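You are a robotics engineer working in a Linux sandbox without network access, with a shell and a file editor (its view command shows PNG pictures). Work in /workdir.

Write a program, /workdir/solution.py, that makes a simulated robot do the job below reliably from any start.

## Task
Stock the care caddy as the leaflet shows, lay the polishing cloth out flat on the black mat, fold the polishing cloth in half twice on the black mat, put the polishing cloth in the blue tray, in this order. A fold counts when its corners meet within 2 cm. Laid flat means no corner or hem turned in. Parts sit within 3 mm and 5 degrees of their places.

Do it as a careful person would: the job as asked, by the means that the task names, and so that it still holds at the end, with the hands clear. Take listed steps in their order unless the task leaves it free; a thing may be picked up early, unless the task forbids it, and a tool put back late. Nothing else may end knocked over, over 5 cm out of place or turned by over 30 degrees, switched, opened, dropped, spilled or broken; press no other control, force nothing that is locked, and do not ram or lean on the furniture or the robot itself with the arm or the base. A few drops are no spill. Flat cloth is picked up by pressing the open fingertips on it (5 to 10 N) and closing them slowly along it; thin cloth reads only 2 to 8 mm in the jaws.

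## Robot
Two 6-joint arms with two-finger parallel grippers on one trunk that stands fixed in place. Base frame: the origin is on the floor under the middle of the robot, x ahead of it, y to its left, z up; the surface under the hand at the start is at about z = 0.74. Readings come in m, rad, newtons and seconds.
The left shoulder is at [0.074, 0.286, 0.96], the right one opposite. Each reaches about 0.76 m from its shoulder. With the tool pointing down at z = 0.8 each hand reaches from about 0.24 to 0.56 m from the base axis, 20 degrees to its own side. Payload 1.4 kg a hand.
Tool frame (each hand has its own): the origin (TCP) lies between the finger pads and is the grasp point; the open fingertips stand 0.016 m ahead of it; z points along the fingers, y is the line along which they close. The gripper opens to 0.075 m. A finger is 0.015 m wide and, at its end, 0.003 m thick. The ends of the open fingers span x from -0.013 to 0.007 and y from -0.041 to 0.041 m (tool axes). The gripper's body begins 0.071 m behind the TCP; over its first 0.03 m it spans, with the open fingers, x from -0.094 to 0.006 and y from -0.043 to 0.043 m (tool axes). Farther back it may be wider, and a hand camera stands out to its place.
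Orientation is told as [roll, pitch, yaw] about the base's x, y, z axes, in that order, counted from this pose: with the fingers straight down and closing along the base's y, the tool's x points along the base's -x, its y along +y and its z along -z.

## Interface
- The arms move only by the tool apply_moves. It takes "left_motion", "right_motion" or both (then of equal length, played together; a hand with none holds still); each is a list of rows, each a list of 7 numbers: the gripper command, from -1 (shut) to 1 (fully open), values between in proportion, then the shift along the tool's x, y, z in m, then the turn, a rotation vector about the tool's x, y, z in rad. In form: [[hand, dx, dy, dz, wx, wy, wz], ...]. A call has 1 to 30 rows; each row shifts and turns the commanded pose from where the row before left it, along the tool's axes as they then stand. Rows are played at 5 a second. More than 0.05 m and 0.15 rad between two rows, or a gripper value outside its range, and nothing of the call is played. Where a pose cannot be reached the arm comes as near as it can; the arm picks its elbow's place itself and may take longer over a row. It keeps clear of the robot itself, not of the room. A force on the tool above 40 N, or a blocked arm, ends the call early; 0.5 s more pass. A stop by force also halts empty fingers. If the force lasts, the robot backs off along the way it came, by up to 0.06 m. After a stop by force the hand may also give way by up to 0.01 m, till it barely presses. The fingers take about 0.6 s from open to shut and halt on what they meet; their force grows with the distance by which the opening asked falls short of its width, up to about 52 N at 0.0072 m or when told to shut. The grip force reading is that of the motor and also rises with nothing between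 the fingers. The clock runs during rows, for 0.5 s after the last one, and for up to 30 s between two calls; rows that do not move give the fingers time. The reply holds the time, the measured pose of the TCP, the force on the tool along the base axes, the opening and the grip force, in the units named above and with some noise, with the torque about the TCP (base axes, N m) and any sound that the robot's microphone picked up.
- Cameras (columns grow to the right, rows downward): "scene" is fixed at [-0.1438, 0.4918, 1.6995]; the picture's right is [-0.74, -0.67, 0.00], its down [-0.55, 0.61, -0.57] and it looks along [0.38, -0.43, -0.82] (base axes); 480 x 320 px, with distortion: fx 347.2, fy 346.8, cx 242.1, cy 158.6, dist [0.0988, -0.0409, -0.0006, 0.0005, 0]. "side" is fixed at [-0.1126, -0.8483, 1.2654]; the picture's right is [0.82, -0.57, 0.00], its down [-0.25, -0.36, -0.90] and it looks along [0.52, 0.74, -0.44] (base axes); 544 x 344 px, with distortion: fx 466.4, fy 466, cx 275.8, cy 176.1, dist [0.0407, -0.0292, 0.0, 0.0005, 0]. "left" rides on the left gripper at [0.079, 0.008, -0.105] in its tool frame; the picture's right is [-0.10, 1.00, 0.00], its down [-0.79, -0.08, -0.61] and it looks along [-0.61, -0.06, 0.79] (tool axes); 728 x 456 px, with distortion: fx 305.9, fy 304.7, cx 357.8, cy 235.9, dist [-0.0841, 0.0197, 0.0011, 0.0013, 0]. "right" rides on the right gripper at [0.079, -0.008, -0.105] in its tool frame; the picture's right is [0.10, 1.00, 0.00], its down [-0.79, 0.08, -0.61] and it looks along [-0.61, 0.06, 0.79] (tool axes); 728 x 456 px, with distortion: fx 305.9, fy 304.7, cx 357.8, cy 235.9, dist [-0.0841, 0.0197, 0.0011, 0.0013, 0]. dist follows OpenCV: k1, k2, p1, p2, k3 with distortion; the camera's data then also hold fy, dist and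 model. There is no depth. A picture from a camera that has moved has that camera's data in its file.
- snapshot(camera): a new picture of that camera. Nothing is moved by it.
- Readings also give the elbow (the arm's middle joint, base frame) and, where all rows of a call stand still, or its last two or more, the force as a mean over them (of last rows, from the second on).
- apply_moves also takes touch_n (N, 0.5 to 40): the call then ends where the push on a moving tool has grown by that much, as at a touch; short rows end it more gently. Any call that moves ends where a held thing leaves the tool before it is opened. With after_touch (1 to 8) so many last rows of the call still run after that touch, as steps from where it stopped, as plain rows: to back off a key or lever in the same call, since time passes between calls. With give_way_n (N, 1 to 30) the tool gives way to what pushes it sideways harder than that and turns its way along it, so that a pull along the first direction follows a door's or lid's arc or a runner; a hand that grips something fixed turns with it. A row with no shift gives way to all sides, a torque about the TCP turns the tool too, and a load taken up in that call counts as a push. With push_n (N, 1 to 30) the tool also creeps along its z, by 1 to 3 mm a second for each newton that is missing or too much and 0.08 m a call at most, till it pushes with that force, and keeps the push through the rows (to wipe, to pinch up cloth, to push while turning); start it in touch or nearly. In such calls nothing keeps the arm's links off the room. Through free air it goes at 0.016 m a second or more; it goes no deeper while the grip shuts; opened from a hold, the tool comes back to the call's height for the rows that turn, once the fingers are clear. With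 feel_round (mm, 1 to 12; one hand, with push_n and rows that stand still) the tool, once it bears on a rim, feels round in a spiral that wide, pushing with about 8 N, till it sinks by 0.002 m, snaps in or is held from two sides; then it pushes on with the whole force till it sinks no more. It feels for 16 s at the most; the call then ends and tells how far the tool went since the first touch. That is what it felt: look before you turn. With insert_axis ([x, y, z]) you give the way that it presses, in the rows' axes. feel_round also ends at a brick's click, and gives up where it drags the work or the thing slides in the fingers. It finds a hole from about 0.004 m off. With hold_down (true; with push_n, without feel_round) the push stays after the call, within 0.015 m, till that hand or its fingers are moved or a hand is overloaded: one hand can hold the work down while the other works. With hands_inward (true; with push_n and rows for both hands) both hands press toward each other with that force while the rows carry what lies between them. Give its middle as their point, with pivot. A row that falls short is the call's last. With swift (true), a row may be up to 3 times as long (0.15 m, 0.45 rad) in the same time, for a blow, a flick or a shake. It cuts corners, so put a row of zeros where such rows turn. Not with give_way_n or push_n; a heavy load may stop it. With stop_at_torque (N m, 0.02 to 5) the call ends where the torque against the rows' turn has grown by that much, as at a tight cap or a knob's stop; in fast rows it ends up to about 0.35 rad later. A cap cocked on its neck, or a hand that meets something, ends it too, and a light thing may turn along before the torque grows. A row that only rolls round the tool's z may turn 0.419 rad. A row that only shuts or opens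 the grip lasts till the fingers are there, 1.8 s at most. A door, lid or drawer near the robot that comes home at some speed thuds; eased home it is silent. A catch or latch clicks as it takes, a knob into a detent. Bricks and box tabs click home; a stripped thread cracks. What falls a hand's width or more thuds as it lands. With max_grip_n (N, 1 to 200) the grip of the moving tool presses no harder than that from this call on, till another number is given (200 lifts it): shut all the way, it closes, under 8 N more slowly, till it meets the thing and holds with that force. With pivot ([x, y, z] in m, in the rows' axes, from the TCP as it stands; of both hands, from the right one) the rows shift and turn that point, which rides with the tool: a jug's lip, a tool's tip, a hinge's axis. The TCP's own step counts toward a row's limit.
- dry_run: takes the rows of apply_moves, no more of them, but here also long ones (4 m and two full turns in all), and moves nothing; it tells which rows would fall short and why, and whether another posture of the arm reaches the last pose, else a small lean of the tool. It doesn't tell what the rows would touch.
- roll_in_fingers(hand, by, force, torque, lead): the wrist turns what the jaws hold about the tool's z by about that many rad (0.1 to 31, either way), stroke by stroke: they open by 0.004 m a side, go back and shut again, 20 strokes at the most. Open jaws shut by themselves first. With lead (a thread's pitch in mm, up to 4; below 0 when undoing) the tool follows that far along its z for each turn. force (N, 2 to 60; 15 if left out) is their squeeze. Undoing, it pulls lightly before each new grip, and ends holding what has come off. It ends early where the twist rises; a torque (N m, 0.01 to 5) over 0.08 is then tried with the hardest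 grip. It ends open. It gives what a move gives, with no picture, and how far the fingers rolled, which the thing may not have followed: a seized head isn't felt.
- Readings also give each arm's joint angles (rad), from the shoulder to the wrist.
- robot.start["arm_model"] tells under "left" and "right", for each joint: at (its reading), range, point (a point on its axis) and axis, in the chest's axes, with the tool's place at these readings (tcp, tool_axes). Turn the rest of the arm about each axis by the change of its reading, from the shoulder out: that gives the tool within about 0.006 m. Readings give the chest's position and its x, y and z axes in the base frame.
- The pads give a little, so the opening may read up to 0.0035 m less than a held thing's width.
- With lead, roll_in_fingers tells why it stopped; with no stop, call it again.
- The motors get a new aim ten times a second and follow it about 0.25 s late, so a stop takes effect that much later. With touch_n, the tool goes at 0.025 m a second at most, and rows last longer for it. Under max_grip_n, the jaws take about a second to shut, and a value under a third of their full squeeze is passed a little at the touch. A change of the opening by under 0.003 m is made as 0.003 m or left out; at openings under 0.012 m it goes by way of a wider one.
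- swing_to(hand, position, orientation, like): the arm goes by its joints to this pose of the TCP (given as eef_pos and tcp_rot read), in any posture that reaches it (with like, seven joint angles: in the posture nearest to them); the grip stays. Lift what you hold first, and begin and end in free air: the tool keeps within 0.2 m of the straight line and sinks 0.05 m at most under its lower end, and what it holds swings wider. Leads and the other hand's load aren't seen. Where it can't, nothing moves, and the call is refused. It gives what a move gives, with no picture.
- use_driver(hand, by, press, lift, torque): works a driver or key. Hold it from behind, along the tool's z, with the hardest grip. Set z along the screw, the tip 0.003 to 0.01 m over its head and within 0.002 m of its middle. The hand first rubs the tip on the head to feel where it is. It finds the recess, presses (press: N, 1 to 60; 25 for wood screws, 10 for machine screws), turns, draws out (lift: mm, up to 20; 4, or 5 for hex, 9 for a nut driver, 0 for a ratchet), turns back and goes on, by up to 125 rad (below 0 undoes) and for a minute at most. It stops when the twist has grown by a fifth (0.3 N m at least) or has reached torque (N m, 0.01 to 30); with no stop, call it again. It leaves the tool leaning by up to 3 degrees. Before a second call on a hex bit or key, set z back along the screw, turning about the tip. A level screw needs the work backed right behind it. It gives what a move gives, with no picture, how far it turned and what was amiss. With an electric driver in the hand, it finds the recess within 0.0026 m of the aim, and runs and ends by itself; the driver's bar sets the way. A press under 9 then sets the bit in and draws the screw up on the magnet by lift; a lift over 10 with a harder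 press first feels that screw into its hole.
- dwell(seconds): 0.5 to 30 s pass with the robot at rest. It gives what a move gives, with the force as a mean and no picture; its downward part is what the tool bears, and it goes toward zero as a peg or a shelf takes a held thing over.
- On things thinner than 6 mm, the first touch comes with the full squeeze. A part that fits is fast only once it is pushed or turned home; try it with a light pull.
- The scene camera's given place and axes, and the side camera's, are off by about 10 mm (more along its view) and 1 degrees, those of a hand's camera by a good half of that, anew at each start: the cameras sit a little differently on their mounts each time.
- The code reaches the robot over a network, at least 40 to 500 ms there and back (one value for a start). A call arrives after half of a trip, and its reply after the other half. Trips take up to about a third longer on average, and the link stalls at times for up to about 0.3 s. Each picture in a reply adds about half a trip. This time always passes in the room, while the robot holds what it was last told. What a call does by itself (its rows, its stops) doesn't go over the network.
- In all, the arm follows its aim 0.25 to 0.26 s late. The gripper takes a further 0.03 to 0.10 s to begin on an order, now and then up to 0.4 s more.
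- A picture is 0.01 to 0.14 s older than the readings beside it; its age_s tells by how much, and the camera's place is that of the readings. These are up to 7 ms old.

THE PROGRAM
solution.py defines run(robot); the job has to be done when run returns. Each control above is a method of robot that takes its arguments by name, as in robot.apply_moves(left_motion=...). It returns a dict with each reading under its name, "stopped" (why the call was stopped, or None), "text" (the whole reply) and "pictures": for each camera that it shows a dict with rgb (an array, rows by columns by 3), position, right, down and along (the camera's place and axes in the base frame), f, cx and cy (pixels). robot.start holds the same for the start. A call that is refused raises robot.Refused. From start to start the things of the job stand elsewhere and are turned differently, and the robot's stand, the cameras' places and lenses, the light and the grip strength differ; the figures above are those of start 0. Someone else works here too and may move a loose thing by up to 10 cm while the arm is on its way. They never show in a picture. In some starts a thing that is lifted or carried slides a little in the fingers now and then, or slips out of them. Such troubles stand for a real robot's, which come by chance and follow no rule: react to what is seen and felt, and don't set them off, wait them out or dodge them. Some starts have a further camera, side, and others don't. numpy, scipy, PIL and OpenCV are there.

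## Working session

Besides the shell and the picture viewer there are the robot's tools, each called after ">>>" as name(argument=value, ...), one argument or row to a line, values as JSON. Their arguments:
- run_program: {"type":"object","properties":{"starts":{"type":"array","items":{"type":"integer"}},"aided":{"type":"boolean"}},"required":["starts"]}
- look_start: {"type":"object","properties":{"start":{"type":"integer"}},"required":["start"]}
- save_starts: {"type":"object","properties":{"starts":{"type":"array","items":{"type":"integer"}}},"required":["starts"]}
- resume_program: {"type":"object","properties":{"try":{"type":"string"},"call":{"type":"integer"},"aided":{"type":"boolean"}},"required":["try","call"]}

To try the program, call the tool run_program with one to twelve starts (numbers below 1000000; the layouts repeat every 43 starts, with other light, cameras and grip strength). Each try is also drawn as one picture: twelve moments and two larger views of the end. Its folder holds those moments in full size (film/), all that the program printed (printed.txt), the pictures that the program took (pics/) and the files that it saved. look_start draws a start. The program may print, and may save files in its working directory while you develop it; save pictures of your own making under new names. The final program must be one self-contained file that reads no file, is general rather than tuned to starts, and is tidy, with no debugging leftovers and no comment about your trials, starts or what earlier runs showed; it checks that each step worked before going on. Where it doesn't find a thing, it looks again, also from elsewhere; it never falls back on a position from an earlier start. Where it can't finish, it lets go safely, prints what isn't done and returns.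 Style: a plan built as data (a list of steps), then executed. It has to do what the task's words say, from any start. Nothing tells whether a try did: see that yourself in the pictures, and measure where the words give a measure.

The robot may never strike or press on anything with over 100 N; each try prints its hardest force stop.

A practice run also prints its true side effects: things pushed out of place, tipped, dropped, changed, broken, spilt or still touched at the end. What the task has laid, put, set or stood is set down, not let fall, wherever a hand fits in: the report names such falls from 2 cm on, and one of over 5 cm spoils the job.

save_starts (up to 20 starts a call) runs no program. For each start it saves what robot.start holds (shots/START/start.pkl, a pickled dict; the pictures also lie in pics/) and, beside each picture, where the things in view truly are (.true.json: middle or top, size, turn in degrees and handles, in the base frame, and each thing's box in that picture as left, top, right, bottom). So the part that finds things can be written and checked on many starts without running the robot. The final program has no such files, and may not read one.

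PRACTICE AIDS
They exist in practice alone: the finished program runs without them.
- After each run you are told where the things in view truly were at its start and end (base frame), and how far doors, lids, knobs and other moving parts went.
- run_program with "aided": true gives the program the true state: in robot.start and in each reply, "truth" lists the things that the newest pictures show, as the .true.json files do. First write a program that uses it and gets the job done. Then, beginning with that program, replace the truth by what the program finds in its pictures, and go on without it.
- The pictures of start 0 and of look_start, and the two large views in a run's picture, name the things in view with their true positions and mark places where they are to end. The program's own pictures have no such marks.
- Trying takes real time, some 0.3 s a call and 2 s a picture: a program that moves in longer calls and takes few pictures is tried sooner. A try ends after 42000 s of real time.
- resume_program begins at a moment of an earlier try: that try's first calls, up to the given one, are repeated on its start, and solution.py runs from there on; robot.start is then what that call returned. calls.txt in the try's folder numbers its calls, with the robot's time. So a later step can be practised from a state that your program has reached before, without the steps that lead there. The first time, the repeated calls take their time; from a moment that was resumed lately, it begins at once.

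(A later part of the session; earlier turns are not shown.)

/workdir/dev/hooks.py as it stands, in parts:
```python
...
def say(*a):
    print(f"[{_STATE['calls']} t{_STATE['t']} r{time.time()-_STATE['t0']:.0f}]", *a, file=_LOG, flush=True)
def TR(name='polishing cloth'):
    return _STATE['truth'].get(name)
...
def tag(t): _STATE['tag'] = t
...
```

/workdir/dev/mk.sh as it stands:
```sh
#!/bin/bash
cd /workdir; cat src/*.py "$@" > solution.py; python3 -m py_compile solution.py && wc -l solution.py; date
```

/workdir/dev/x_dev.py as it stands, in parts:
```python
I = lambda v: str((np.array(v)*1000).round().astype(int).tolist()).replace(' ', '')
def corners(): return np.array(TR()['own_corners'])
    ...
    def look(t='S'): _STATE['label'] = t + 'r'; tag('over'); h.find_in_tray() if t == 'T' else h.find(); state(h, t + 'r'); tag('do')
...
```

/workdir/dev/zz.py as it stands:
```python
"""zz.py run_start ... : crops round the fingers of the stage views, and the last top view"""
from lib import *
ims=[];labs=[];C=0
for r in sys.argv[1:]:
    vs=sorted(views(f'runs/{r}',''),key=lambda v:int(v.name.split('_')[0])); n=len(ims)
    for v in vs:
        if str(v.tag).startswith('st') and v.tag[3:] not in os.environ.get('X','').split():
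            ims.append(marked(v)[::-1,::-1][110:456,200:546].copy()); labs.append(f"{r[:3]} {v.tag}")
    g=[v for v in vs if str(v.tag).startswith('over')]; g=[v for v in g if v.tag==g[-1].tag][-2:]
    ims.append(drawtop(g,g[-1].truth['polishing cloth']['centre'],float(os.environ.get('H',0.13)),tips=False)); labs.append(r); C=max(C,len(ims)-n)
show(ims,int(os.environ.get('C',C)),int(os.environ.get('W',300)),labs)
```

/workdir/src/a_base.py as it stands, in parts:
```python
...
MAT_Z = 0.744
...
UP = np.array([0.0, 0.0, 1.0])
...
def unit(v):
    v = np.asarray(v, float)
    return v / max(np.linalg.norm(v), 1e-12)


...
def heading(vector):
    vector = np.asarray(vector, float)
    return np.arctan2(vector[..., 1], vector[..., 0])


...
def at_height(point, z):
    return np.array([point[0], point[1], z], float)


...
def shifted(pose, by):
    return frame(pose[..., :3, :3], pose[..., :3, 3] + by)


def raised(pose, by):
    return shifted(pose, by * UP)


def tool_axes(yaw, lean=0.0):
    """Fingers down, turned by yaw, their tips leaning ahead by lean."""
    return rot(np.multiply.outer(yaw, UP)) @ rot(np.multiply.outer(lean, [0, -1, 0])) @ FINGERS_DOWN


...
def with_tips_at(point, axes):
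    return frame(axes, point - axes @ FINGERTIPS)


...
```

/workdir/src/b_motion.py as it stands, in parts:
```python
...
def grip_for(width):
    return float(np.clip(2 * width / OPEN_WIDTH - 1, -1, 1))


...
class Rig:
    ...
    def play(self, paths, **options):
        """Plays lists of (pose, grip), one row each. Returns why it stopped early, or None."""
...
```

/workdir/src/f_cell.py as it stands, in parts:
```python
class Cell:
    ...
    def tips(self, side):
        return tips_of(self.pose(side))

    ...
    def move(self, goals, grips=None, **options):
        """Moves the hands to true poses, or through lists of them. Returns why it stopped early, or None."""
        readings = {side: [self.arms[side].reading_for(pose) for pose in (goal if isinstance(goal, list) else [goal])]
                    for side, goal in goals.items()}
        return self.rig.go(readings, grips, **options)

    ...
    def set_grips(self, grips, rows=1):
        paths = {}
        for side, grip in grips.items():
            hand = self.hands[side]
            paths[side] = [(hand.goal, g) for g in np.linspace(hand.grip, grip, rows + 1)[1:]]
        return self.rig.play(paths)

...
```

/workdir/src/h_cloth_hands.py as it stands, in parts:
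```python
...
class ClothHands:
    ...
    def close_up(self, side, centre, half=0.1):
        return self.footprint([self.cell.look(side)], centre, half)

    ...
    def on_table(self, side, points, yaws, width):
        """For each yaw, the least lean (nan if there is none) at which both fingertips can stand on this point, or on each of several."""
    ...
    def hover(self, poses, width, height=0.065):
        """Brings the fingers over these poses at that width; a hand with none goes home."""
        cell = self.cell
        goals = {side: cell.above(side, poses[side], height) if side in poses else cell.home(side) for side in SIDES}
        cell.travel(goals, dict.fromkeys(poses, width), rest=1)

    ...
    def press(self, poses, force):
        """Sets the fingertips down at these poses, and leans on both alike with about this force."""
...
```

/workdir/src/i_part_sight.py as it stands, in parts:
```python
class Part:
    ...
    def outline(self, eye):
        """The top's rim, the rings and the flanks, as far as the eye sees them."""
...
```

```bash
cd /workdir; ls bak_src_055 bak_src_063; grep -n "class Folding" -A95 bak_src_055/l_*.py | cut -c1-190 | head -130
```

```text
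bak_src_055:
a_base.py
b_motion.py
c_view.py
d_landmarks.py
e_calibration.py
e_room.py
f_cell.py
g_cloth_sight.py
h_cloth_hands.py
i_part_sight.py
j_stocking.py
k_spreading.py
l_folding.py

bak_src_063:
a_base.py
b_motion.py
c_view.py
d_landmarks.py
e_calibration.py
e_room.py
f_cell.py
g_cloth_sight.py
h_cloth_hands.py
i_part_sight.py
j_stocking.py
k_spreading.py
l_folding.py
3:class Folding(Spreading):
4-    """Folding the flat cloth twice, each time by lifting its middle line and laying it down doubled, and putting it away."""
5-
6-    # The way of the fingers as they lay a doubled cloth down, as (distance before the end, height).
7-    FIRST_LAYING = [(0.21, 0.185), (0.205, 0.135), (0.19, 0.115), (0.13, 0.105), (0.07, 0.06), (0.03, 0.025), (0.008, 0.012), (0, 0.004)]
8-    SECOND_LAYING = [(0.195, 0.15), (0.19, 0.105), (0.175, 0.09), (0.13, 0.075), (0.085, 0.045), (0.06, 0.025), (0.008, 0.016), (0, 0.008)]
9-
10-    def corners_from(self, side, corners, middle):
11-        """These corners as a close picture shows them, and the footprint in it."""
12-        cloth = self.close_up(side, middle, 0.24)
13-        found = [cloth.outermost(corner, unit(corner - middle)) for corner in corners]
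14-        if any(corner is None for corner in found):
15-            raise Hindered("the cloth is not where it was seen")
16-        return np.array(found), cloth
17-
18-    def fold_once(self):
19-        """Both hands lift the cloth by the middles of its side hems, and lay it down with the fold away from the robot."""
20-        cell, quad = self.cell, Quad(self.seen)
21-        ahead, left = level(quad.yaw), level(quad.yaw + math.pi / 2)
22-        hems = {"left": quad.corners[2:], "right": quad.corners[:2]}
23-        end = np.array([max(self.middle[0], 0.42), self.best_place()[1], MAT_Z])
24-        tracks = {}
25-        for side, hand in self.hands.items():
26-            grasp = Grasp(at_height(hems[side].mean(axis=0) - 0.012 * hand.sign * left, MAT_Z), -ahead)
27-            aside = hand.sign * (apart(grasp.point, quad.middle) + 0.004)
28-            stations = [(grasp.point + rise * UP, 0.0) for rise in (0.07, 0.13, 0.185)]
29-            stations += [(end + [-back, aside, rise], 1.0) for back, rise in self.FIRST_LAYING]
30-            tracks[side] = [self.track(side, grasp, (cost + 3 * abs(wrap(yaw - heading(left), math.pi)) + 2 * (hand.sign * math.sin(yaw) > 0), yaw, lean),
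31-                                       stations, -quad.yaw) for cost, yaw, lean in self.options(side, grasp.point, heading(left))]
32-        team = self.pick(self.teams(tracks, 6))
33-        say('  team', [(round(t.cost, 2), round(math.degrees(heading(t.poses[0][:3, 1]))) - 90) for t in team])
34-        self.hover({track.side: track.poses[0] for track in team}, self.WIDTH, 0.11)
35-        for track in team:
36-            corners, _ = self.corners_from(track.side, hems[track.side], quad.middle)
37-            off = ahead * ((corners.mean(axis=0) - track.grasp.point) @ ahead)
38-            track.poses[:4] = [shifted(pose, off) for pose in track.poses[:4]]
39-        if len(self.pinch({track.side: track.poses[0] for track in team}, lift=0.03)) < 2:
40-            raise Hindered("the cloth did not come up in the fingers")
41-        cell.move({track.side: track.poses[1:] for track in team}, speed=0.13, persist=True)
42-        self.let_go({track.side: track.inward() for track in team}, wipe=0.025)
43-
44-    def across_strip(self, side, quad, depth):
45-        """From a close picture, the point on the halved cloth's middle line this far in from its open edge, and that line."""
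46-        corners, cloth = self.corners_from(side, quad.corners[[0, 3]], quad.middle)
47-        ahead = np.cross(unit(corners[1] - corners[0]), UP)
48-        edge = cloth.outline[np.abs((cloth.outline - corners.mean(axis=0)) @ np.cross(UP, ahead)) < 0.03]
49-        return at_height(corners.mean(axis=0) + (np.min((edge - corners.mean(axis=0)) @ ahead) + depth) * ahead, MAT_Z), ahead
50-
51-    def second_fold(self, sides, point, ahead, width):
52-        """The track on which one of these hands lifts the halved cloth by this point and lays it down doubled."""
53-        end = np.array([point[0], self.middle[1] + 0.1, MAT_Z])
54-        stations = [(point + rise * UP, 0.0) for rise in (0.06, 0.11, 0.15)] + [(end + [0, -back, rise], 1.0) for back, rise in self.SECOND_LAYING]
55-        teams = []
56-        for side in sides:
57-            options = [option for option in self.options(side, point, heading(ahead), width) if abs(wrap(option[1] - heading(ahead), math.pi)) < 0.01]
58-            teams += self.teams({side: [self.track(side, Grasp(point, -np.cross(UP, ahead)), option, stations, -heading(ahead)) for option in options]})
59-        return self.pick(teams, width)[0]
60-
61-    def fold_again(self):
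62-        """One hand raises a ridge of both layers across the middle, takes that, and lays the cloth down with the fold to the left."""
63-        cell, quad = self.cell, Quad(self.seen)
64-        depth = quad.size[0] - 0.012
65-        track = self.second_fold(SIDES, at_height(quad.middle, MAT_Z), level(quad.yaw), 0.05)
66-        side = track.side
67-        lookout = shifted(track.poses[0], -0.045 * level(quad.yaw))
68-        self.hover({side: lookout}, OPEN_WIDTH, 0.12)
69-        point, ahead = self.across_strip(side, quad, depth)
70-        lean = self.on_table(side, point, [heading(ahead)], OPEN_WIDTH)[0]
71-        if not np.isfinite(lean):
72-            raise Hindered("the hand cannot get at the fold")
73-        pose = with_tips_at(point, tool_axes(heading(ahead), lean))
74-        cell.move({side: cell.above(side, pose, 0.04)})
75-        if not self.pinch({side: pose}, OPEN_WIDTH):
76-            raise Hindered("the cloth did not come up in the fingers")
77-        cell.move({side: raised(pose, 0.02)}, persist=True)
78-        cell.set_grips({side: grip_for(0.04)}, 3)
79-        cell.move({side: [cell.above(side, pose, 0.1), cell.above(side, lookout, 0.12)]}, {side: grip_for(0.05)}, rest=1)
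80-        quad.corners += 0.03 * np.outer([1, 0, 0, -1], np.cross(UP, ahead))
81-        track = self.second_fold([side], *self.across_strip(side, quad, 0.07), 0.05)
82-        cell.move({side: cell.above(side, track.poses[0], 0.06)})
83-        if not self.pinch({side: track.poses[0]}, 0.05, 3.0, 0.03):
84-            raise Hindered("the cloth did not come up in the fingers")
85-        say('  jaw', self.hands[side].width)
86-        cell.move({side: track.poses[1:]}, speed=0.13, persist=True)
87-        self.let_go({side: track.inward()}, wipe=0.025)
88-
89-    def square_up(self, corner, inward, width=0.07):
90-        """Closes the fingers part way on a stack of corners from both sides, which pushes the layers into line."""
91-        cell, point = self.cell, at_height(corner + 0.017 * inward, MAT_Z)
92-        teams = [team for side in SIDES for team in self.teams(
93-            {side: [self.track(side, Grasp(point, inward), option, []) for option in self.options(side, point, heading(inward), width)
94-                    if abs(wrap(option[1] - heading(inward), math.pi)) < 0.3]})]
95-        track, = self.pick(teams, width)
96-        self.hover({track.side: track.poses[0]}, width)
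97-        (tip,), _ = self.corners_from(track.side, [corner], corner + 0.05 * inward)
98-        self.press({track.side: shifted(track.poses[0], (tip - corner) * [1, 1, 0] - 0.003 * inward)}, 6.0)
```

```bash
cd /workdir; ls -lt --time-style=+%d_%H:%M dev/*.py | awk '{print $6,$7}' | tr '\n' ' '; echo; ls runs | awk -F_ '$1<55{print $1}' | uniq -c | awk '{printf "%s(%s) ",$2,$1}'; echo; grep -il "fold\|meet" runs/0[0-4]*/log.txt runs/0[0-4]*/printed.txt 2>/dev/null | tr '\n' ' '; ls *.md notes* 2>/dev/null
```

```text
28_23:15 dev/x_r.py 28_22:52 dev/x_q.py 28_22:51 dev/x_smoke2.py 28_22:51 dev/t_face2.py 28_22:51 dev/t.py 28_22:43 dev/x_p.py 28_22:38 dev/t_face.py 28_21:44 dev/zz.py 28_20:55 dev/t_roll.py 28_19:42 dev/hooks.py 28_19:41 dev/x_smoke.py 28_19:41 dev/x_v.py 28_19:41 dev/x_h.py 28_19:41 dev/x_dev.py 28_19:13 dev/x_s.py 28_17:39 dev/t_f.py 28_16:57 dev/x_sim.py 28_14:52 dev/x_two.py 28_14:50 dev/t_sim.py 28_13:44 dev/t_two5.py 28_13:07 dev/t_two4.py 28_12:50 dev/t_two3.py 28_12:45 dev/t_two2.py 28_12:43 dev/t_turn.py 28_12:42 dev/t_two.py 28_12:39 dev/st.py 28_10:24 dev/t_drift.py 28_08:26 dev/t_blunt.py 28_08:07 dev/x_e.py 28_08:07 dev/x_c.py 28_07:25 dev/t_free.py 28_07:23 dev/ov.py 28_07:22 dev/seq.py 28_07:22 dev/vv.py 28_06:41 dev/t_v.py 28_06:38 dev/fake.py 28_06:37 dev/x_run.py 28_06:32 dev/t_over.py 28_06:28 dev/t_tips.py 28_05:18 dev/x_stock.py 28_05:15 dev/t_plan.py 28_05:05 dev/t_tumble.py 28_04:56 dev/x_fric.py 28_04:54 dev/sv.py 28_04:30 dev/t_seat.py 28_04:26 dev/t_dry.py 28_04:22 dev/x_dry.py 28_04:21 dev/t_shape.py 28_04:15 dev/t_holes.py 28_04:02 dev/t_fix.py 28_04:00 dev/t_part.py 28_03:43 dev/x_g.py 28_03:14 dev/x_f.py 28_03:14 dev/x_lib.py 28_03:14 dev/x_common.py 28_02:19 dev/x_iron.py 28_02:00 dev/x_fold3.py 28_01:50 dev/x_fold2.py 28_01:08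 dev/xs.py 28_00:54 dev/x_fold1.py 28_00:10 dev/x_cloth5.py 28_00:08 dev/t_data.py 27_23:17 dev/x_cloth4.py 27_23:14 dev/lib.py 27_23:06 dev/t_probe4.py 27_23:05 dev/t_probe2.py 27_23:05 dev/t_probe3.py 27_23:04 dev/t_probe.py 27_22:53 dev/x_probe.py 27_22:24 dev/x_cloth3.py 27_21:49 dev/x_cloth2.py 27_21:47 dev/t_sur.py 27_21:44 dev/t_cal2.py 27_21:44 dev/t_cal.py 27_21:43 dev/t_mount.py 27_21:37 dev/x_t.py 27_21:31 dev/x_cloth1.py 27_21:31 dev/sheet.py 27_21:29 dev/x_calib.py 27_21:23 dev/reach.py 27_21:20 dev/summ2.py 27_21:19 dev/summ.py 
004(1) 005(3) 006(2) 007(1) 008(9) 009(10) 010(12) 011(12) 012(12) 013(1) 014(1) 015(1) 016(1) 017(1) 018(1) 019(1) 020(1) 021(1) 022(1) 023(1) 024(1) 025(1) 026(1) 027(1) 028(1) 029(1) 030(1) 031(1) 032(1) 033(1) 034(1) 035(1) 036(1) 037(1) 038(1) 039(1) 040(1) 041(1) 042(1) 043(1) 044(1) 045(1) 046(1) 047(1) 048(1) 049(12) 050(1) 051(3) 052(12) 053(4) 054(12) 
runs/008_start0/log.txt runs/008_start2/log.txt runs/008_start4/log.txt runs/008_start5/log.txt runs/008_start8/log.txt runs/009_start0/log.txt runs/009_start10/log.txt runs/009_start11/log.txt runs/009_start2/log.txt runs/009_start3/log.txt runs/009_start4/log.txt runs/009_start5/log.txt runs/009_start9/log.txt runs/010_start39/log.txt runs/011_start0/log.txt runs/011_start5/log.txt runs/011_start6/log.txt runs/011_start7/log.txt runs/012_start0/log.txt runs/012_start2/log.txt runs/012_start6/log.txt runs/013_start8/log.txt runs/014_start8/log.txt runs/015_start8/log.txt runs/016_start8/log.txt runs/017_start8/log.txt runs/018_start8/log.txt runs/019_start8/log.txt runs/020_start8/log.txt runs/021_start8/log.txt runs/023_start8/log.txt runs/024_start8/log.txt runs/025_start8/log.txt runs/026_start8/log.txt runs/027_start8/log.txt runs/028_start8/log.txt runs/029_start8/log.txt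 runs/030_start8/log.txt runs/031_start8/log.txt runs/032_start8/log.txt runs/033_start8/log.txt runs/034_start8/log.txt runs/035_start8/log.txt runs/036_start8/log.txt runs/037_start8/log.txt runs/038_start8/log.txt runs/039_start8/log.txt runs/040_start8/log.txt runs/041_start8/log.txt runs/042_start8/log.txt runs/043_start8/log.txt runs/044_start8/log.txt runs/045_start8/log.txt runs/046_start8/log.txt runs/047_start8/log.txt runs/048_start8/log.txt runs/049_start0/log.txt runs/049_start22/log.txt runs/049_start30/log.txt runs/049_start33/log.txt 
```

```bash
cd /workdir; head -c 5200 dev/x_fold1.py; echo ......; for r in 013 014 015 016 017 018 019 020 021 022 023 024; do echo "== $r"; grep -ih "fold\|meet" runs/${r}_start8/log.txt | cut -c1-200 | tail -3; done
```

```text
def square(f):
    box = cv2.minAreaRect((f.outline[:, :2]*1000).astype(np.float32)); w, h = np.array(box[1])/1000
    pts = np.c_[cv2.boxPoints(box)/1000, np.full(4, f.z)]
    near = np.array([f.outline[np.argmin(np.linalg.norm(f.outline-p, axis=1))] for p in pts])
    miss = np.linalg.norm(near-pts, axis=1)
    say('   box %.3f %.3f fill %.3f' % (w, h, f.area/w/h), miss)
    return w, h, f.area/w/h, miss, near
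def arc(a, b, height):
    return [(at_height(a + s*(b-a), b[2] + up*height), s) for s, up in ((0.1, 0.3), (0.3, 0.8), (0.5, 1.0), (0.7, 0.8), (0.88, 0.4), (0.98, 0.12), (1.0, 0.0))]
def rel(c, t):
    k = corners()
    for s in SIDES:
        d = k - c.tips(s); i = np.argsort(np.linalg.norm(d, axis=1))[:2]
        say('  ', t, s, 'w', c.hands[s].width, 'corner-tips', i, (d[i]*1000).round(0).tolist())
def meet(t):
    k = corners(); D = np.linalg.norm(k[:, None, :2]-k[None, :, :2], axis=2)
    say('MEET', t, {f'{i}{j}': int(D[i, j]*1000) for i in range(4) for j in range(i) if D[i, j] < 0.09}, TR()['lies_open'], {a: b for a, b in TR().items() if a not in ('own_corners', 'box', 'name')})
def fold1(c, h, near, kind, way):
    order = near[np.argsort(way*near[:, 0])]; src, dst = order[:2], order[2:]
    src, dst = [dict(zip(SIDES, p[np.argsort(-p[:, 1])])) for p in (src, dst)]
    L = np.mean([apart(src[s], dst[s]) for s in SIDES]); tracks = {}; inw = {}
    du, de, ridge = dict(A=(0.018, 0.018, 'b'), D=(0.018, 0.018, 'b'), E1=(0.005, 0.027, 'u'), E2=(0.005, 0.048, 'u'), E3=(0.004, 0.012, 'u'), B=(0.025, 0.008, 'e'), B2=(0.010, 0.012, 'e'))[kind]
    for s, o in zip(SIDES, SIDES[::-1]):
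        u = unit(dst[s]-src[s]); e = unit(src[o]-src[s]); rd = heading(dict(b=u+e, u=u, e=e)[ridge])
        g = Grasp(at_height(src[s] + du*u + de*e, MAT_Z), unit(u+e), src[s]); inw[s] = unit(e-u) if kind == 'A' else e if ridge == 'u' else np.zeros(3)
        end = at_height(dst[s] - (du if kind == 'A' else 0.004)*u + de*unit(dst[o]-dst[s]), MAT_Z+0.005)
        turn = wrap(heading(inw[s]) - heading(g.inward)) if kind == 'A' else 0
        tracks[s] = [h.track(s, g, (cost + 2*abs(wrap(yaw-rd, math.pi)), yaw, lean), arc(g.point, end, 0.42*L), turn) for cost, yaw, lean in h.options(s, g, rd)]
    best = h.best_pair(tracks); say('fold1', kind, [(round(t.cost, 2), round(math.degrees(t.yaw))) for t in best])
    if not h.take(best): return
    rel(c, 'pinched'); tag('x pinched'); [c.look(s) for s in SIDES]; rel(c, 'pinched')
    c.move({t.side: t.poses[1:4] for t in best}, speed=0.13); tag('x top'); [c.look(s) for s in SIDES]; rel(c, 'top')
    c.move({t.side: t.poses[4:] for t in best}, speed=0.13); tag('x held'); [c.look(s) for s in SIDES]; rel(c, 'held'); meet('held')
    h.let_go(inw); tag('x free'); [c.look(s) for s in SIDES]; meet('free')
def run(robot):
    robot = Spy(robot); c, d, words = resume(robot); true_room(c); h = ClothHands(c)
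    n = int(os.path.basename(os.getcwd())[:3]) - int(words[0]); kind = words[1:][n]; say('variant', kind)
    try:
        f = h.footprint([c.look(s) for s in SIDES], h.middle, 0.3)
        fold1(c, h, square(f)[4], kind, 1 if c.mat.place[0] < 0.42 else -1); f = h.overview(); square(f); meet('end')
    except Exception: say(traceback.format_exc())
......
== 013
[97 t159.9 r745] MEET held {'21': 39, '30': 5} 0.37 {'centre': [0.343, -0.065, 0.75], 'corners': [[0.375, -0.207, 0.759], [0.412, 0.076, 0.747], [0.298, 0.066, 0.754], [0.293, -0.195, 0.754]], 'top_z'
[101 t162.8 r766] MEET free {'21': 34, '30': 24} 0.38 {'centre': [0.334, -0.063, 0.75], 'corners': [[0.358, -0.207, 0.759], [0.411, 0.073, 0.745], [0.29, 0.071, 0.759], [0.282, -0.197, 0.754]], 'top_z
[104 t165.1 r771] MEET end {'21': 34, '30': 24} 0.38 {'centre': [0.334, -0.063, 0.75], 'corners': [[0.358, -0.207, 0.759], [0.411, 0.073, 0.745], [0.29, 0.071, 0.759], [0.282, -0.197, 0.754]], 'top_z'
== 014
[102 t163.5 r104] MEET held {'21': 31, '30': 33} 0.46 {'centre': [0.335, -0.08, 0.748], 'corners': [[0.393, -0.225, 0.753], [0.407, 0.062, 0.756], [0.299, 0.063, 0.75], [0.269, -0.202, 0.756]], 'top_z
[106 t166.5 r127] MEET free {'21': 27, '30': 25} 0.48 {'centre': [0.33, -0.076, 0.747], 'corners': [[0.39, -0.223, 0.751], [0.406, 0.064, 0.754], [0.279, 0.064, 0.753], [0.248, -0.207, 0.741]], 'top_z
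[109 t169.0 r132] MEET end {'21': 27, '30': 25} 0.48 {'centre': [0.33, -0.076, 0.747], 'corners': [[0.39, -0.223, 0.751], [0.406, 0.064, 0.754], [0.279, 0.064, 0.753], [0.248, -0.207, 0.741]], 'top_z'
== 015
[102 t164.0 r136] MEET held {'21': 69, '30': 43} 0.44 {'centre': [0.33, -0.069, 0.749], 'corners': [[0.382, -0.216, 0.745], [0.404, 0.069, 0.745], [0.305, 0.074, 0.749], [0.286, -0.203, 0.749]], 'top_
[106 t167.0 r159] MEET free {'21': 67, '30': 4} 0.46 {'centre': [0.326, -0.071, 0.748], 'corners': [[0.379, -0.216, 0.745], [0.402, 0.07, 0.745], [0.298, 0.074, 0.752], [0.252, -0.208, 0.741]], 'top_z
[109 t169.5 r165] MEET end {'21': 67, '30': 4} 0.46 {'centre': [0.326, -0.071, 0.748], 'corners': [[0.379, -0.216, 0.745], [0.402, 0.07, 0.745], [0.298, 0.074, 0.752], [0.252, -0.208, 0.741]], 'top_z'
== 016
[102 t164.2 r135] MEET held {'21': 22, '30': 20} 0.46 {'centre': [0.338, -0.072, 0.748], 'corners': [[0.393, -0.222, 0.745], [0.411, 0.067, 0.759], [0.296, 0.068, 0.75], [0.267, -0.197, 0.76]], 'top_z
[106 t167.1 r159] MEET free {'21': 18, '30': 4} 0.47 {'centre': [0.331, -0.073, 0.747], 'corners': [[0.385, -0.223, 0.745], [0.406, 0.065, 0.745], [0.281, 0.076, 0.754], [0.251, -0.199, 0.752]], 'top_
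[109 t169.8 r164] MEET end {'21': 18, '30': 4} 0.47 {'centre': [0.331, -0.073, 0.747], 'corners': [[0.385, -0.223, 0.745], [0.406, 0.065, 0.745], [0.281, 0.076, 0.754], [0.251, -0.199, 0.752]], 'top_z
== 017
[97 t158.4 r100] MEET held {'21': 11, '30': 11} 0.46 {'centre': [0.345, -0.065, 0.747], 'corners': [[0.402, -0.215, 0.745], [0.426, 0.074, 0.745], [0.307, 0.08, 0.756], [0.284, -0.207, 0.748]], 'top_z
[101 t161.7 r126] MEET free {'21': 13, '30': 10} 0.49 {'centre': [0.353, -0.063, 0.747], 'corners': [[0.414, -0.21, 0.745], [0.434, 0.075, 0.745], [0.309, 0.081, 0.756], [0.274, -0.202, 0.745]], 'top_
[104 t165.1 r132] MEET end {'21': 13, '30': 10} 0.49 {'centre': [0.353, -0.063, 0.747], 'corners': [[0.414, -0.21, 0.745], [0.434, 0.075, 0.745], [0.309, 0.081, 0.756], [0.274, -0.202, 0.745]], 'top_z
== 018
[97 t163.3 r143] MEET held {'21': 27, '30': 15} 0.46 {'centre': [0.343, -0.061, 0.747], 'corners': [[0.284, -0.201, 0.745], [0.414, -0.205, 0.749], [0.411, 0.084, 0.746], [0.299, 0.082, 0.753]], 'top_
[101 t171.2 r213] MEET free {'21': 25, '30': 21} 0.47 {'centre': [0.344, -0.063, 0.747], 'corners': [[0.276, -0.204, 0.745], [0.417, -0.206, 0.746], [0.414, 0.081, 0.746], [0.29, 0.08, 0.757]], 'top_z
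[104 t174.5 r220] MEET end {'21': 25, '30': 21} 0.47 {'centre': [0.344, -0.063, 0.747], 'corners': [[0.276, -0.204, 0.745], [0.417, -0.206, 0.746], [0.414, 0.081, 0.746], [0.29, 0.08, 0.757]], 'top_z'
== 019
[111 t182.3 r241] MEET held {'10': 28} 0.3 top 0.793 [[0.479, -0.083, 0.781], [0.451, -0.076, 0.768], [0.366, 0.067, 0.745], [0.434, -0.171, 0.75]]
[115 t186.2 r269] MEET free {'10': 32} 0.32 top 0.793 [[0.477, -0.062, 0.76], [0.447, -0.05, 0.757], [0.361, 0.096, 0.745], [0.435, -0.142, 0.749]]
[118 t188.4 r278] MEET fold 2 {'10': 31, '30': 89} 0.32 top 0.793 [[0.476, -0.062, 0.76], [0.447, -0.05, 0.757], [0.361, 0.096, 0.745], [0.435, -0.142, 0.749]]
== 020
[91 t158.6 r98] MEET held {'21': 29, '30': 15} 0.5 top 0.763 [[0.483, -0.208, 0.763], [0.476, 0.061, 0.76], [0.505, 0.06, 0.745], [0.482, -0.223, 0.75]]
[94 t162.4 r124] MEET free {'21': 29, '30': 17} 0.53 top 0.765 [[0.47, -0.194, 0.765], [0.449, 0.072, 0.76], [0.479, 0.072, 0.745], [0.472, -0.211, 0.751]]
[97 t165.4 r131] MEET end {'21': 29, '30': 17} 0.53 top 0.765 [[0.47, -0.194, 0.765], [0.449, 0.072, 0.76], [0.479, 0.072, 0.745], [0.472, -0.211, 0.751]]
== 021
[115 t36.6 r159] MEET held {'10': 57, '20': 52, '21': 76} 0.17 top 0.784 [[0.62, 0.23, 0.741], [0.635, 0.174, 0.745], [0.57, 0.214, 0.76], [0.706, 0.311, 0.742]]
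[119 t40.7 r194] MEET free {'10': 82, '20': 71} 0.21 top 0.783 [[0.631, 0.24, 0.741], [0.638, 0.158, 0.742], [0.565, 0.212, 0.754], [0.71, 0.318, 0.742]]
[122 t44.1 r202] MEET end {'10': 82, '20': 71} 0.21 top 0.783 [[0.631, 0.24, 0.741], [0.638, 0.158, 0.742], [0.565, 0.212, 0.754], [0.71, 0.318, 0.742]]
== 022
== 023
[114 t182.8 r79] MEET held {'10': 33, '30': 17, '31': 35} 0.36 top 0.777 [[0.47, -0.184, 0.766], [0.44, -0.198, 0.767], [0.507, 0.035, 0.754], [0.475, -0.201, 0.75]]
[118 t186.8 r98] MEET free {'10': 49, '30': 17, '31': 49} 0.37 top 0.777 [[0.47, -0.186, 0.766], [0.427, -0.21, 0.763], [0.507, 0.036, 0.753], [0.476, -0.202, 0.749]]
[121 t189.4 r103] MEET end {'10': 49, '30': 17, '31': 49} 0.37 top 0.777 [[0.47, -0.186, 0.766], [0.427, -0.21, 0.763], [0.507, 0.036, 0.753], [0.476, -0.202, 0.749]]
== 024
[112 t191.0 r120] MEET held {'10': 23, '20': 22, '21': 10, '30': 6, '31': 21, '32': 22} 0.2 top 0.785 [[0.485, -0.18, 0.746], [0.463, -0.187, 0.759], [0.463, -0.177, 0.749], [0.484, -0.186, 0.745]]
[116 t195.3 r157] MEET free {'10': 29, '20': 35, '21': 18, '30': 6, '31': 25, '32': 34} 0.23 top 0.78 [[0.487, -0.183, 0.746], [0.499, -0.21, 0.76], [0.516, -0.203, 0.768], [0.485, -0.189, 0.746]]
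[119 t198.7 r169] MEET end {'10': 29, '20': 35, '21': 18, '30': 6, '31': 25, '32': 34} 0.23 top 0.78 [[0.487, -0.183, 0.746], [0.499, -0.21, 0.76], [0.516, -0.203, 0.768], [0.485, -0.189, 0.746]]
```

```bash
cd /workdir; cat >> dev/x_r.py <<'EOF'
def profile(cloth, corner, inward, along):
    off = cloth.outline[cloth.free] - corner; a, d = off @ along, off @ inward
    return [int(round(1000*d[m].min())) if m.any() else None for m in [(np.abs(a - s/1000) < 0.003) & (d < 0.05) for s in range(-5, 126, 6)]]
def hump1(h, side, ci, cj, W, W2, g=53, inset=10, F=8.0, keep=1.0):
    """hump on the hem from corner ci toward corner cj"""
    cell, quad = h.cell, h.quad; W, W2, g, inset = [v/1000 for v in (W, W2, g, inset)]
    corner = at_height(quad.corners[ci], MAT_Z); along = unit((quad.corners[cj] - quad.corners[ci])*[1, 1, 0]); inward = np.cross(UP, along); inward *= np.sign(inward @ quad.inwards[ci]); B = np.array([along, inward, UP]); yaw = heading(inward)
    p = corner + g*along + inset*inward; pose = with_tips_at(p, tool_axes(yaw, h.on_table(side, p, [yaw], W)[0]))
    h.hover({side: pose}, W, 0.06)
    cloth = h.close_up(side, corner + 0.05*along, 0.12); seen = cloth.corner(corner, quad.inwards[ci]); say('HUMP', side, ci, cj, I([W, W2]), 'seen', None if seen is None else I(B @ (seen - corner)))
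    if seen is not None: pose = shifted(pose, (seen - corner)*[1, 1, 0]); corner = at_height(seen, MAT_Z)
    say('   before', profile(cloth, corner, inward, along)); k0 = corners()
    h.press({side: pose}, F)
    cell.rig.play({side: [(shifted(h.hands[side].goal, keep*(W - w)/2*along), grip_for(w) if w > 0.004 else -1.0) for w in np.linspace(W, W2, round((W - W2)/0.007) + 1)[1:]]})
    tag(f'st shut {W*1000:.0f} {W2*1000:.0f}'); cell.look(side); i = np.argmin(np.linalg.norm(k0 - corner, axis=1)); say('   shut', I(B @ (corners()[i] - k0[i])), 'w', I(h.hands[side].width), 'tips', I(B @ (cell.tips(side) - corner)))
    pose = shifted(pose, keep*(W - W2)/2*along)
    cell.move({side: raised(pose, 0.010)}, speed=0.1, persist=True)
    if W2 < 0.02: cell.set_grips({side: grip_for(0.03)}, 2)
    cell.move({side: raised(pose, 0.04)}, speed=0.1, persist=True); cell.move({side: raised(pose, 0.06)}, {side: 1.0}, rest=2)
    tag(f'st free'); cloth = h.close_up(side, corner + 0.05*along, 0.12); tag('do')
    say('   after ', profile(cloth, corner, inward, along)); say('   moved', I(B @ (corners()[i] - k0[i])), 'top', I(TR()['top_z'] - MAT_Z))
EOF
echo "132 118_start5 123 look();hump1(h,'left',2,3,45,0);hump1(h,'right',1,0,60,0);hump1(h,'left',3,0,55,14);hump1(h,'right',0,3,70,22);look('F')" >> dev/resume.txt; dev/mk.sh dev/hooks.py dev/x_dev.py dev/x_r.py
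```

```text
2904 solution.py
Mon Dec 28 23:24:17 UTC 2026
```

>>> resume_program(
  try="118_start5",
  call=123,
  aided=true,
)

```text
start 5: the program ran to its end; ended at 337 s after 67 calls; force stops 0; side effects: none; picture: runs/132_start5/film.png
truly, at the start (base frame, m): floor oil bottle middle [0.219, -0.456, 0.79], turned -174.0 degrees; beeswax jar middle [0.288, -0.432, 0.76], turned 9.0 degrees; felt buffer middle [0.3, -0.551, 0.764], turned -9.0 degrees; light stain pot middle [0.24, -0.352, 0.763], turned -49.0 degrees; dark stain pot middle [0.279, -0.297, 0.763], turned -172.0 degrees; polishing cloth middle [0.47, 0.301, 0.76], its own corners [[0.431, 0.285, 0.741], [0.487, 0.192, 0.741], [0.421, 0.252, 0.747], [0.538, 0.385, 0.743]], 22% lying open; black mat top [0.353, -0.07, 0.744], turned -90.0 degrees; tray top [0.283, 0.285, 0.744], turned -92.0 degrees; care caddy middle [0.423, -0.395, 0.753], turned -90.0 degrees; blue tray middle [0.283, 0.285, 0.75], turned -92.0 degrees; leaflet middle [0.679, -0.193, 0.873], turned -100.0 degrees
truly, at the end (base frame, m): floor oil bottle middle [0.219, -0.456, 0.79], turned -174.0 degrees; beeswax jar middle [0.288, -0.432, 0.76], turned 9.0 degrees; felt buffer middle [0.3, -0.551, 0.764], turned -9.0 degrees; light stain pot middle [0.24, -0.352, 0.763], turned -49.0 degrees; dark stain pot middle [0.279, -0.297, 0.763], turned -172.0 degrees; polishing cloth middle [0.389, -0.052, 0.747], its own corners [[0.241, -0.16, 0.745], [0.249, 0.08, 0.745], [0.533, 0.085, 0.745], [0.517, -0.2, 0.745]], 94% lying open; black mat top [0.353, -0.07, 0.744], turned -90.0 degrees; tray top [0.283, 0.285, 0.744], turned -92.0 degrees; blue tray middle [0.283, 0.285, 0.75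], turned -92.0 degrees; care caddy middle [0.423, -0.395, 0.753], turned -90.0 degrees
```

```bash
cd /workdir; cut -c1-260 runs/132_start5/log.txt; C=5 W=330 H=0.2 ./py dev/zz.py 132_start5
```

```text
[126 t233.5 r10] STATE Sr open 0.99 area 0.0807 sides [286,285,279,281] fill 0.968 dent 3 yaw -1 off [7,-1] miss [0,3,1,2] blunt [2,4,3,2] true [-13,7,9,-6] z [1,1,1,1]
[128 t239.7 r17] HUMP left 2 3 [45,0] seen [0,-4,0]
[128 t239.7 r17]    before [None, 2, 3, 3, 2, 2, 1, 1, 1, 2, 1, 1, 1, 1, 1, 1, 1, 1, 1, 1, 1, 1]
[135 t250.2 r75]    shut [17,-5,0] w 2 tips [55,13,2]
[140 t256.8 r103]    after  [None, None, None, None, -6, -6, -4, -4, -4, -4, -4, -3, 0, -1, -3, -2, -2, -1, 1, 3, 1, 0]
[140 t256.8 r103]    moved [21,-11,0] top 15
[142 t263.0 r111] HUMP right 1 0 [60,0] seen None
[142 t263.0 r111]    before [None, 12, 12, 12, 12, 11, 11, 10, 10, 10, 10, 10, 9, 8, 7, 7, 7, 7, 6, 6, 6, 6]
[151 t276.3 r157]    shut [34,-4,0] w 2 tips [61,10,3]
[156 t283.1 r188]    after  [None, None, None, None, 28, -2, -2, -2, -1, 1, 2, 5, 7, 6, 6, 7, 6, 2, 1, 1, 1, 1]
[156 t283.1 r188]    moved [27,-14,0] top 19
[158 t289.3 r198] HUMP left 3 0 [55,14] seen None
[158 t289.3 r198]    before [None, 10, 7, 7, 8, 8, 8, 8, 9, 9, 9, 9, 9, 9, 9, 9, 10, 10, 10, 10, 10, 10]
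[167 t302.1 r247]    shut [44,-9,0] w 14 tips [72,5,5]
[172 t308.7 r272]    after  [None, None, None, None, None, 2, 2, 2, 4, 5, 9, 14, 10, 7, 5, 5, 5, 5, 4, 4, 4, 4]
[172 t308.7 r272]    moved [22,-7,0] top 17
[174 t313.3 r279] HUMP right 0 3 [70,22] seen None
[174 t313.3 r279]    before [None, 4, 2, 1, 1, 1, 1, 1, 2, 2, 2, 2, 2, 2, 2, 1, 2, 2, 3, 3, 4, 4]
[183 t326.0 r329]    shut [50,-9,0] w 21 tips [74,8,6]
[187 t330.9 r345]    after  [None, None, None, None, 22, -3, -4, -4, -3, -2, -1, 3, 6, 1, 0, -1, -1, 0, 0, 1, 1, 1]
[187 t330.9 r345]    moved [26,-7,0] top 26
[190 t335.3 r352] STATE Fr open 0.94 area 0.0767 sides [283,295,280,254] fill 0.931 dent 4 yaw -2 box [287,288] mat 1 MEET {} z [1,1,1,1]
[190 t335.3 r352] END
```

View /workdir/view/a.png

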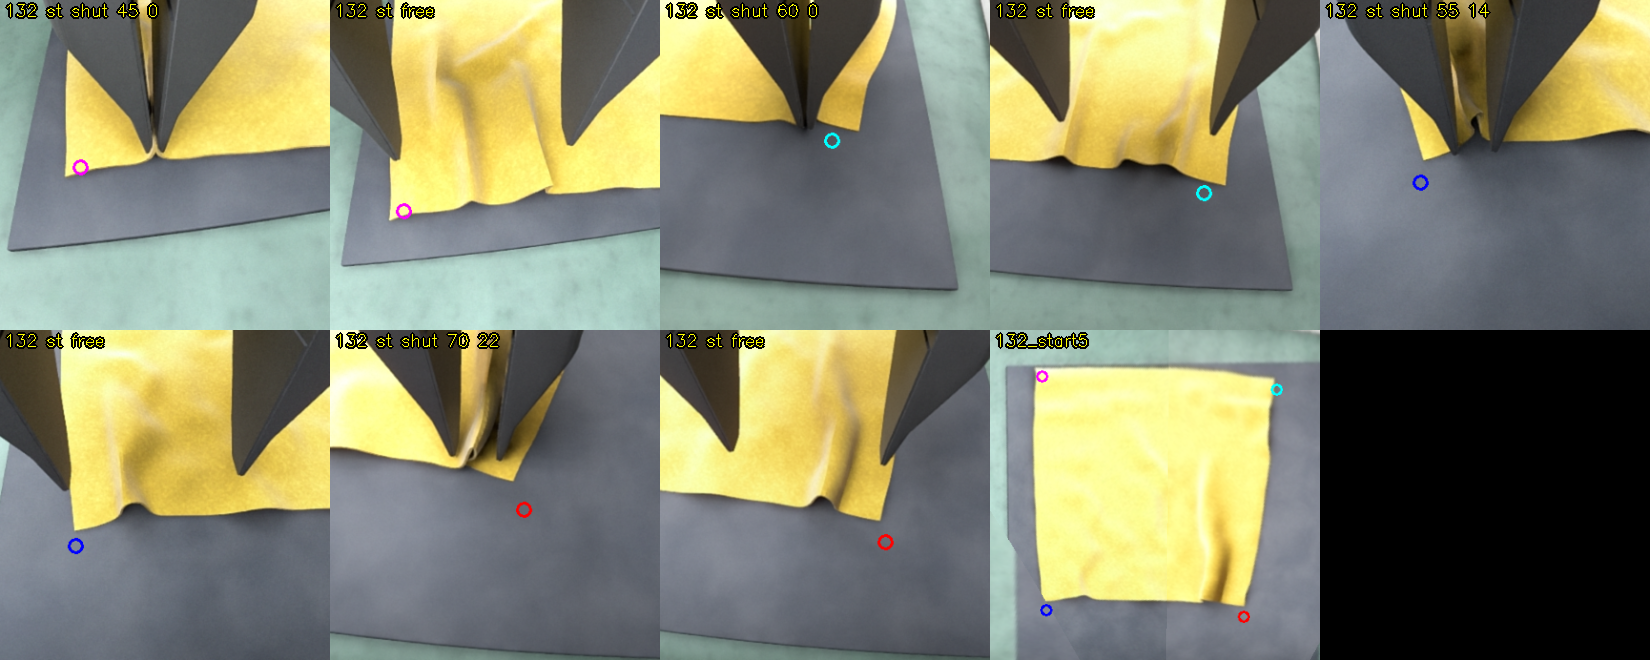

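```bash
cd /workdir; for s in 0 3 4 5 6 8 9 10 12 14 16 31; do echo "== $s"; grep -h "STATE [SF]\|GOT [lr]\|FALL\|MISHAP" runs/118_start$s/log.txt | awk '/STATE S/{last=$0; next} {if(last!=""){print last; last=""} print}' | sed -E 's/^\[([0-9]+) t[0-9.]+ r[0-9]+\]/\1/; s/area [0-9.]+ //; s/sides [^ ]+ //; s/off \[[^ ]+ //; s/miss [^ ]+ //; s/yaw [^ ]+ //; s/true \[[^ ]+ //; s/ +/ /g' | grep -v "true [0-9()]*/" | cut -c1-130 | head -14; done
```

```text
== 0
212 STATE S8 open 0.97 fill 0.954 dent 3 blunt [3,2,4,5] z [1,5,8,1]
226 GOT l [125,128] off -1.4 w 2.1 tips 0.5 true 117(0) 128(3) z [1,1,6,9]
227 GOT r [112,129] off -8.2 w 2.1 tips 6.5 true 127(2) 112(1) z [1,1,6,9]
239 GOT r [125,102] off 11.4 w 2.4 tips 0.2 true 139(2) 87(1) z [1,1,6,8]
251 GOT r [122,114] off 4.0 w 2.7 tips -1.9 true 136(2) 98(1) z [1,1,6,8]
258 STATE F9 open 0.5 fill 0.961 dent 2 box [147,297] mat 1 MEET {21:14,30:9} z [2,1,7,11]
== 3
148 STATE S5 open 0.98 fill 0.956 dent 4 blunt [2,3,4,2] z [4,9,18,1]
161 GOT l [126,123] off 1.3 w 2.2 tips 2.2 true 144(1) 102(0) z [18,1,4,9]
162 GOT r [134,123] off 5.7 w 2.2 tips 1.1 true 117(3) 135(2) z [18,1,4,9]
175 GOT r [115,125] off -5.0 w 2.6 tips 1.6 true 98(3) 136(2) z [18,1,4,8]
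187 GOT r [101,125] off -12.4 w 2.9 tips -1.6 true 84(3) 136(2) z [18,1,4,9]
200 GOT r [101,99] off 1.2 w 2.9 tips -2.7 true 84(3) 109(2) z [18,1,1,9]
207 STATE F6 open 0.5 fill 0.918 dent 12 box [143,311] mat 0 MEET {10:21,32:59} z [17,2,1,9]
== 4
59 STATE S2 open 0.62 
80 MISHAP the cloth did not come up in the fingers 
238 STATE S9 open 0.98 fill 0.964 dent 2 blunt [5,4,6,4] z [1,7,1,1]
250 GOT l [123,131] off -3.9 w 2.0 tips 1.0 true 130(2) 120(1) z [4,1,1,1]
251 GOT r [127,128] off -0.4 w 2.0 tips -2.4 true 123(0) 129(3) z [4,1,1,1]
258 STATE F10 open 0.5 fill 0.976 dent 3 box [148,294] mat 1 MEET {21:4,30:5} z [9,1,1,7]
== 5
123 STATE S4 open 0.99 fill 0.973 dent 3 blunt [2,3,2,3] z [1,1,1,1]
137 GOT l [127,122] off 2.6 w 2.1 tips 2.9 true 137(1) 115(2) z [1,1,1,2]
138 GOT r [126,122] off 2.1 w 2.0 tips -0.3 true 113(3) 141(0) z [1,1,1,2]
145 STATE F5 open 0.5 fill 0.976 dent 1 box [146,295] mat 1 MEET {21:25,30:2} z [5,1,3,6]
== 6
144 STATE S5 open 0.99 fill 0.979 dent 3 blunt [3,5,4,2] z [1,10,14,4]
155 GOT l [91,124] off -16.5 w 2.2 tips 2.8 true 70(2) 138(1) z [10,14,5,1]
156 GOT r [134,129] off 2.1 w 2.2 tips -0.6 true 139(0) 111(3) z [10,14,5,1]
170 GOT l [123,100] off 11.3 w 2.2 tips -1.1 true 102(2) 113(1) z [9,14,6,1]
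184 GOT l [118,99] off 9.4 w 2.2 tips -1.4 true 96(2) 112(1) z [10,14,6,1]
197 GOT l [118,98] off 10.0 w 2.4 tips 1.0 true 97(2) 111(1) z [10,14,6,1]
204 STATE F6 open 0.54 fill 0.908 dent 5 box [161,303] mat 1 MEET {21:54,30:24} z [14,17,1,3]
226 MISHAP the cloth did not come up in the fingers 
== 8
148 STATE S5 open 0.97 fill 0.956 dent 6 blunt [2,7,2,3] z [1,1,9,1]
159 GOT l [123,126] off -1.4 w 2.1 tips 0.4 true 128(2) 123(3) z [1,1,1,9]
160 GOT r [128,127] off 0.6 w 2.3 tips 0.2 true 121(0) 124(1) z [1,1,1,9]
167 STATE F6 open 0.5 fill 0.958 dent 5 box [144,296] mat 1 MEET {10:24,32:7} z [1,1,3,10]
== 9
168 STATE S6 open 0.98 fill 0.970 dent 3 blunt [3,4,-1,4] z [4,1,4,1]
182 GOT l [123,104] off 9.4 w 2.2 tips -1.9 true 118(1) 108(0) z [5,1,4,1]
183 GOT r [123,125] off -1.4 w 2.2 tips 2.4 true 127(3) 121(2) z [5,1,4,1]
194 GOT l [107,125] off -8.8 w 2.2 tips -0.8 true 103(1) 129(0) z [5,1,3,1]
209 GOT l [109,103] off 2.7 w 2.4 tips -2.2 true 105(1) 108(0) z [4,1,3,1]
216 STATE F7 open 0.52 fill 0.953 dent 6 box [146,309] mat 1 MEET {10:22,32:15} z [7,2,1,3]
== 10
154 STATE S7 open 0.99 fill 0.968 dent 2 blunt [2,5,3,3] z [1,9,4,10]
168 GOT l [129,134] off -2.7 w 2.1 tips 0.0 true 118(1) 137(2) z [1,10,4,10]
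169 GOT r [123,124] off -0.5 w 2.2 tips -3.7 true 129(3) 117(0) z [1,10,4,10]
176 STATE F8 open 0.51 fill 0.970 dent 1 box [147,298] mat 1 MEET {21:22,30:6} z [7,1,10,13]
== 12
241 STATE S9 open 0.99 fill 0.954 dent 3 blunt [8,4,5,3] z [1,7,1,7]
253 GOT l [120,130] off -5.0 w 2.0 tips -0.8 true 112(0) 137(3) z [7,1,6,1]
254 GOT r [114,132] off -9.1 w 2.3 tips -3.1 true 114(2) 124(1) z [7,1,6,1]
266 GOT l [111,112] off -0.5 w 2.3 tips 0.3 true 100(0) 119(3) z [6,1,7,1]
267 GOT r [124,114] off 4.7 w 2.3 tips -0.7 true 124(2) 108(1) z [6,1,7,1]
278 GOT r [130,111] off 9.3 w 2.3 tips -1.8 true 129(2) 105(1) z [6,1,7,1]
289 GOT r [126,115] off 5.4 w 7.8 tips 0.2 true 126(2) 110(1) z [6,1,7,1]
296 STATE F10 open 0.51 fill 0.942 dent 6 box [149,304] mat 1 MEET {21:30,30:8} z [1,13,18,6]
== 14
122 STATE S5 open 0.98 fill 0.959 dent 8 blunt [5,10,3,3] z [2,2,4,1]
134 GOT l [127,131] off -2.0 w 1.9 tips -0.3 true 114(1) 139(0) z [5,1,3,2]
135 GOT r [134,128] off 2.9 w 2.2 tips -1.2 true 138(3) 116(2) z [5,1,3,2]
142 STATE F6 open 0.5 fill 0.966 dent 2 box [148,295] mat 1 MEET {10:9,32:8} z [10,1,4,8]
143 MISHAP math domain error File "solution.py", line 2851, in once | File "solution.py", line 2573, in fold_again | ValueError: m
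274 STATE S12 open 0.98 fill 0.965 dent 3 blunt [2,3,3,3] z [3,3,14,1]
288 GOT l [129,128] off 0.1 w 1.9 tips 0.8 true 114(1) 135(0) z [14,1,2,3]
289 GOT r [131,123] off 4.1 w 2.2 tips -5.0 true 139(3) 115(2) z [14,1,2,3]
300 STATE F13 open 0.5 fill 0.969 dent 3 box [147,298] mat 1 MEET {10:15,32:10} z [22,10,1,11]
== 16
99 STATE S4 open 0.98 fill 0.970 dent 4 blunt [2,4,3,2] z [4,1,1,3]
113 GOT l [132,121] off 5.1 w 2.3 tips 5.0 true 127(3) 125(0) z [1,1,5,3]
114 GOT r [130,126] off 2.1 w 2.3 tips -0.6 true 123(1) 135(2) z [1,1,5,3]
128 GOT l [131,119] off 5.6 w 2.1 tips 6.2 true 127(3) 124(0) z [1,1,5,3]
140 GOT l [118,105] off 6.3 w 2.3 tips 3.2 true 113(3) 110(0) z [1,1,5,3]
152 GOT l [102,111] off -4.5 w 2.5 tips 4.1 true 98(3) 114(0) z [1,1,5,3]
159 STATE F5 open 0.51 fill 0.957 dent 3 box [146,294] mat 1 MEET {21:7,30:13} z [1,7,1,1]
== 31
299 STATE S12 open 0.94 fill 0.922 dent 29 blunt [8,6,14,3] z [17,1,6,1]
303 MISHAP the cloth is not where it was seen 
306 STATE S13 open 0.94 fill 0.920 dent 29 blunt [9,6,18,2] z [17,1,6,1]
309 MISHAP the cloth is not where it was seen 
351 STATE S18 open 0.94 fill 0.935 dent 24 blunt [9,6,31,2] z [17,1,4,1]
375 MISHAP the cloth is not where it was seen 
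445 STATE S22 open 0.95 fill 0.929 dent 25 blunt [9,4,23,2] z [17,1,3,1]
449 MISHAP the cloth is not where it was seen 
452 STATE S23 open 0.95 fill 0.930 dent 25 blunt [9,4,27,2] z [17,1,3,1]
477 MISHAP the cloth did not come up in the fingers 
```

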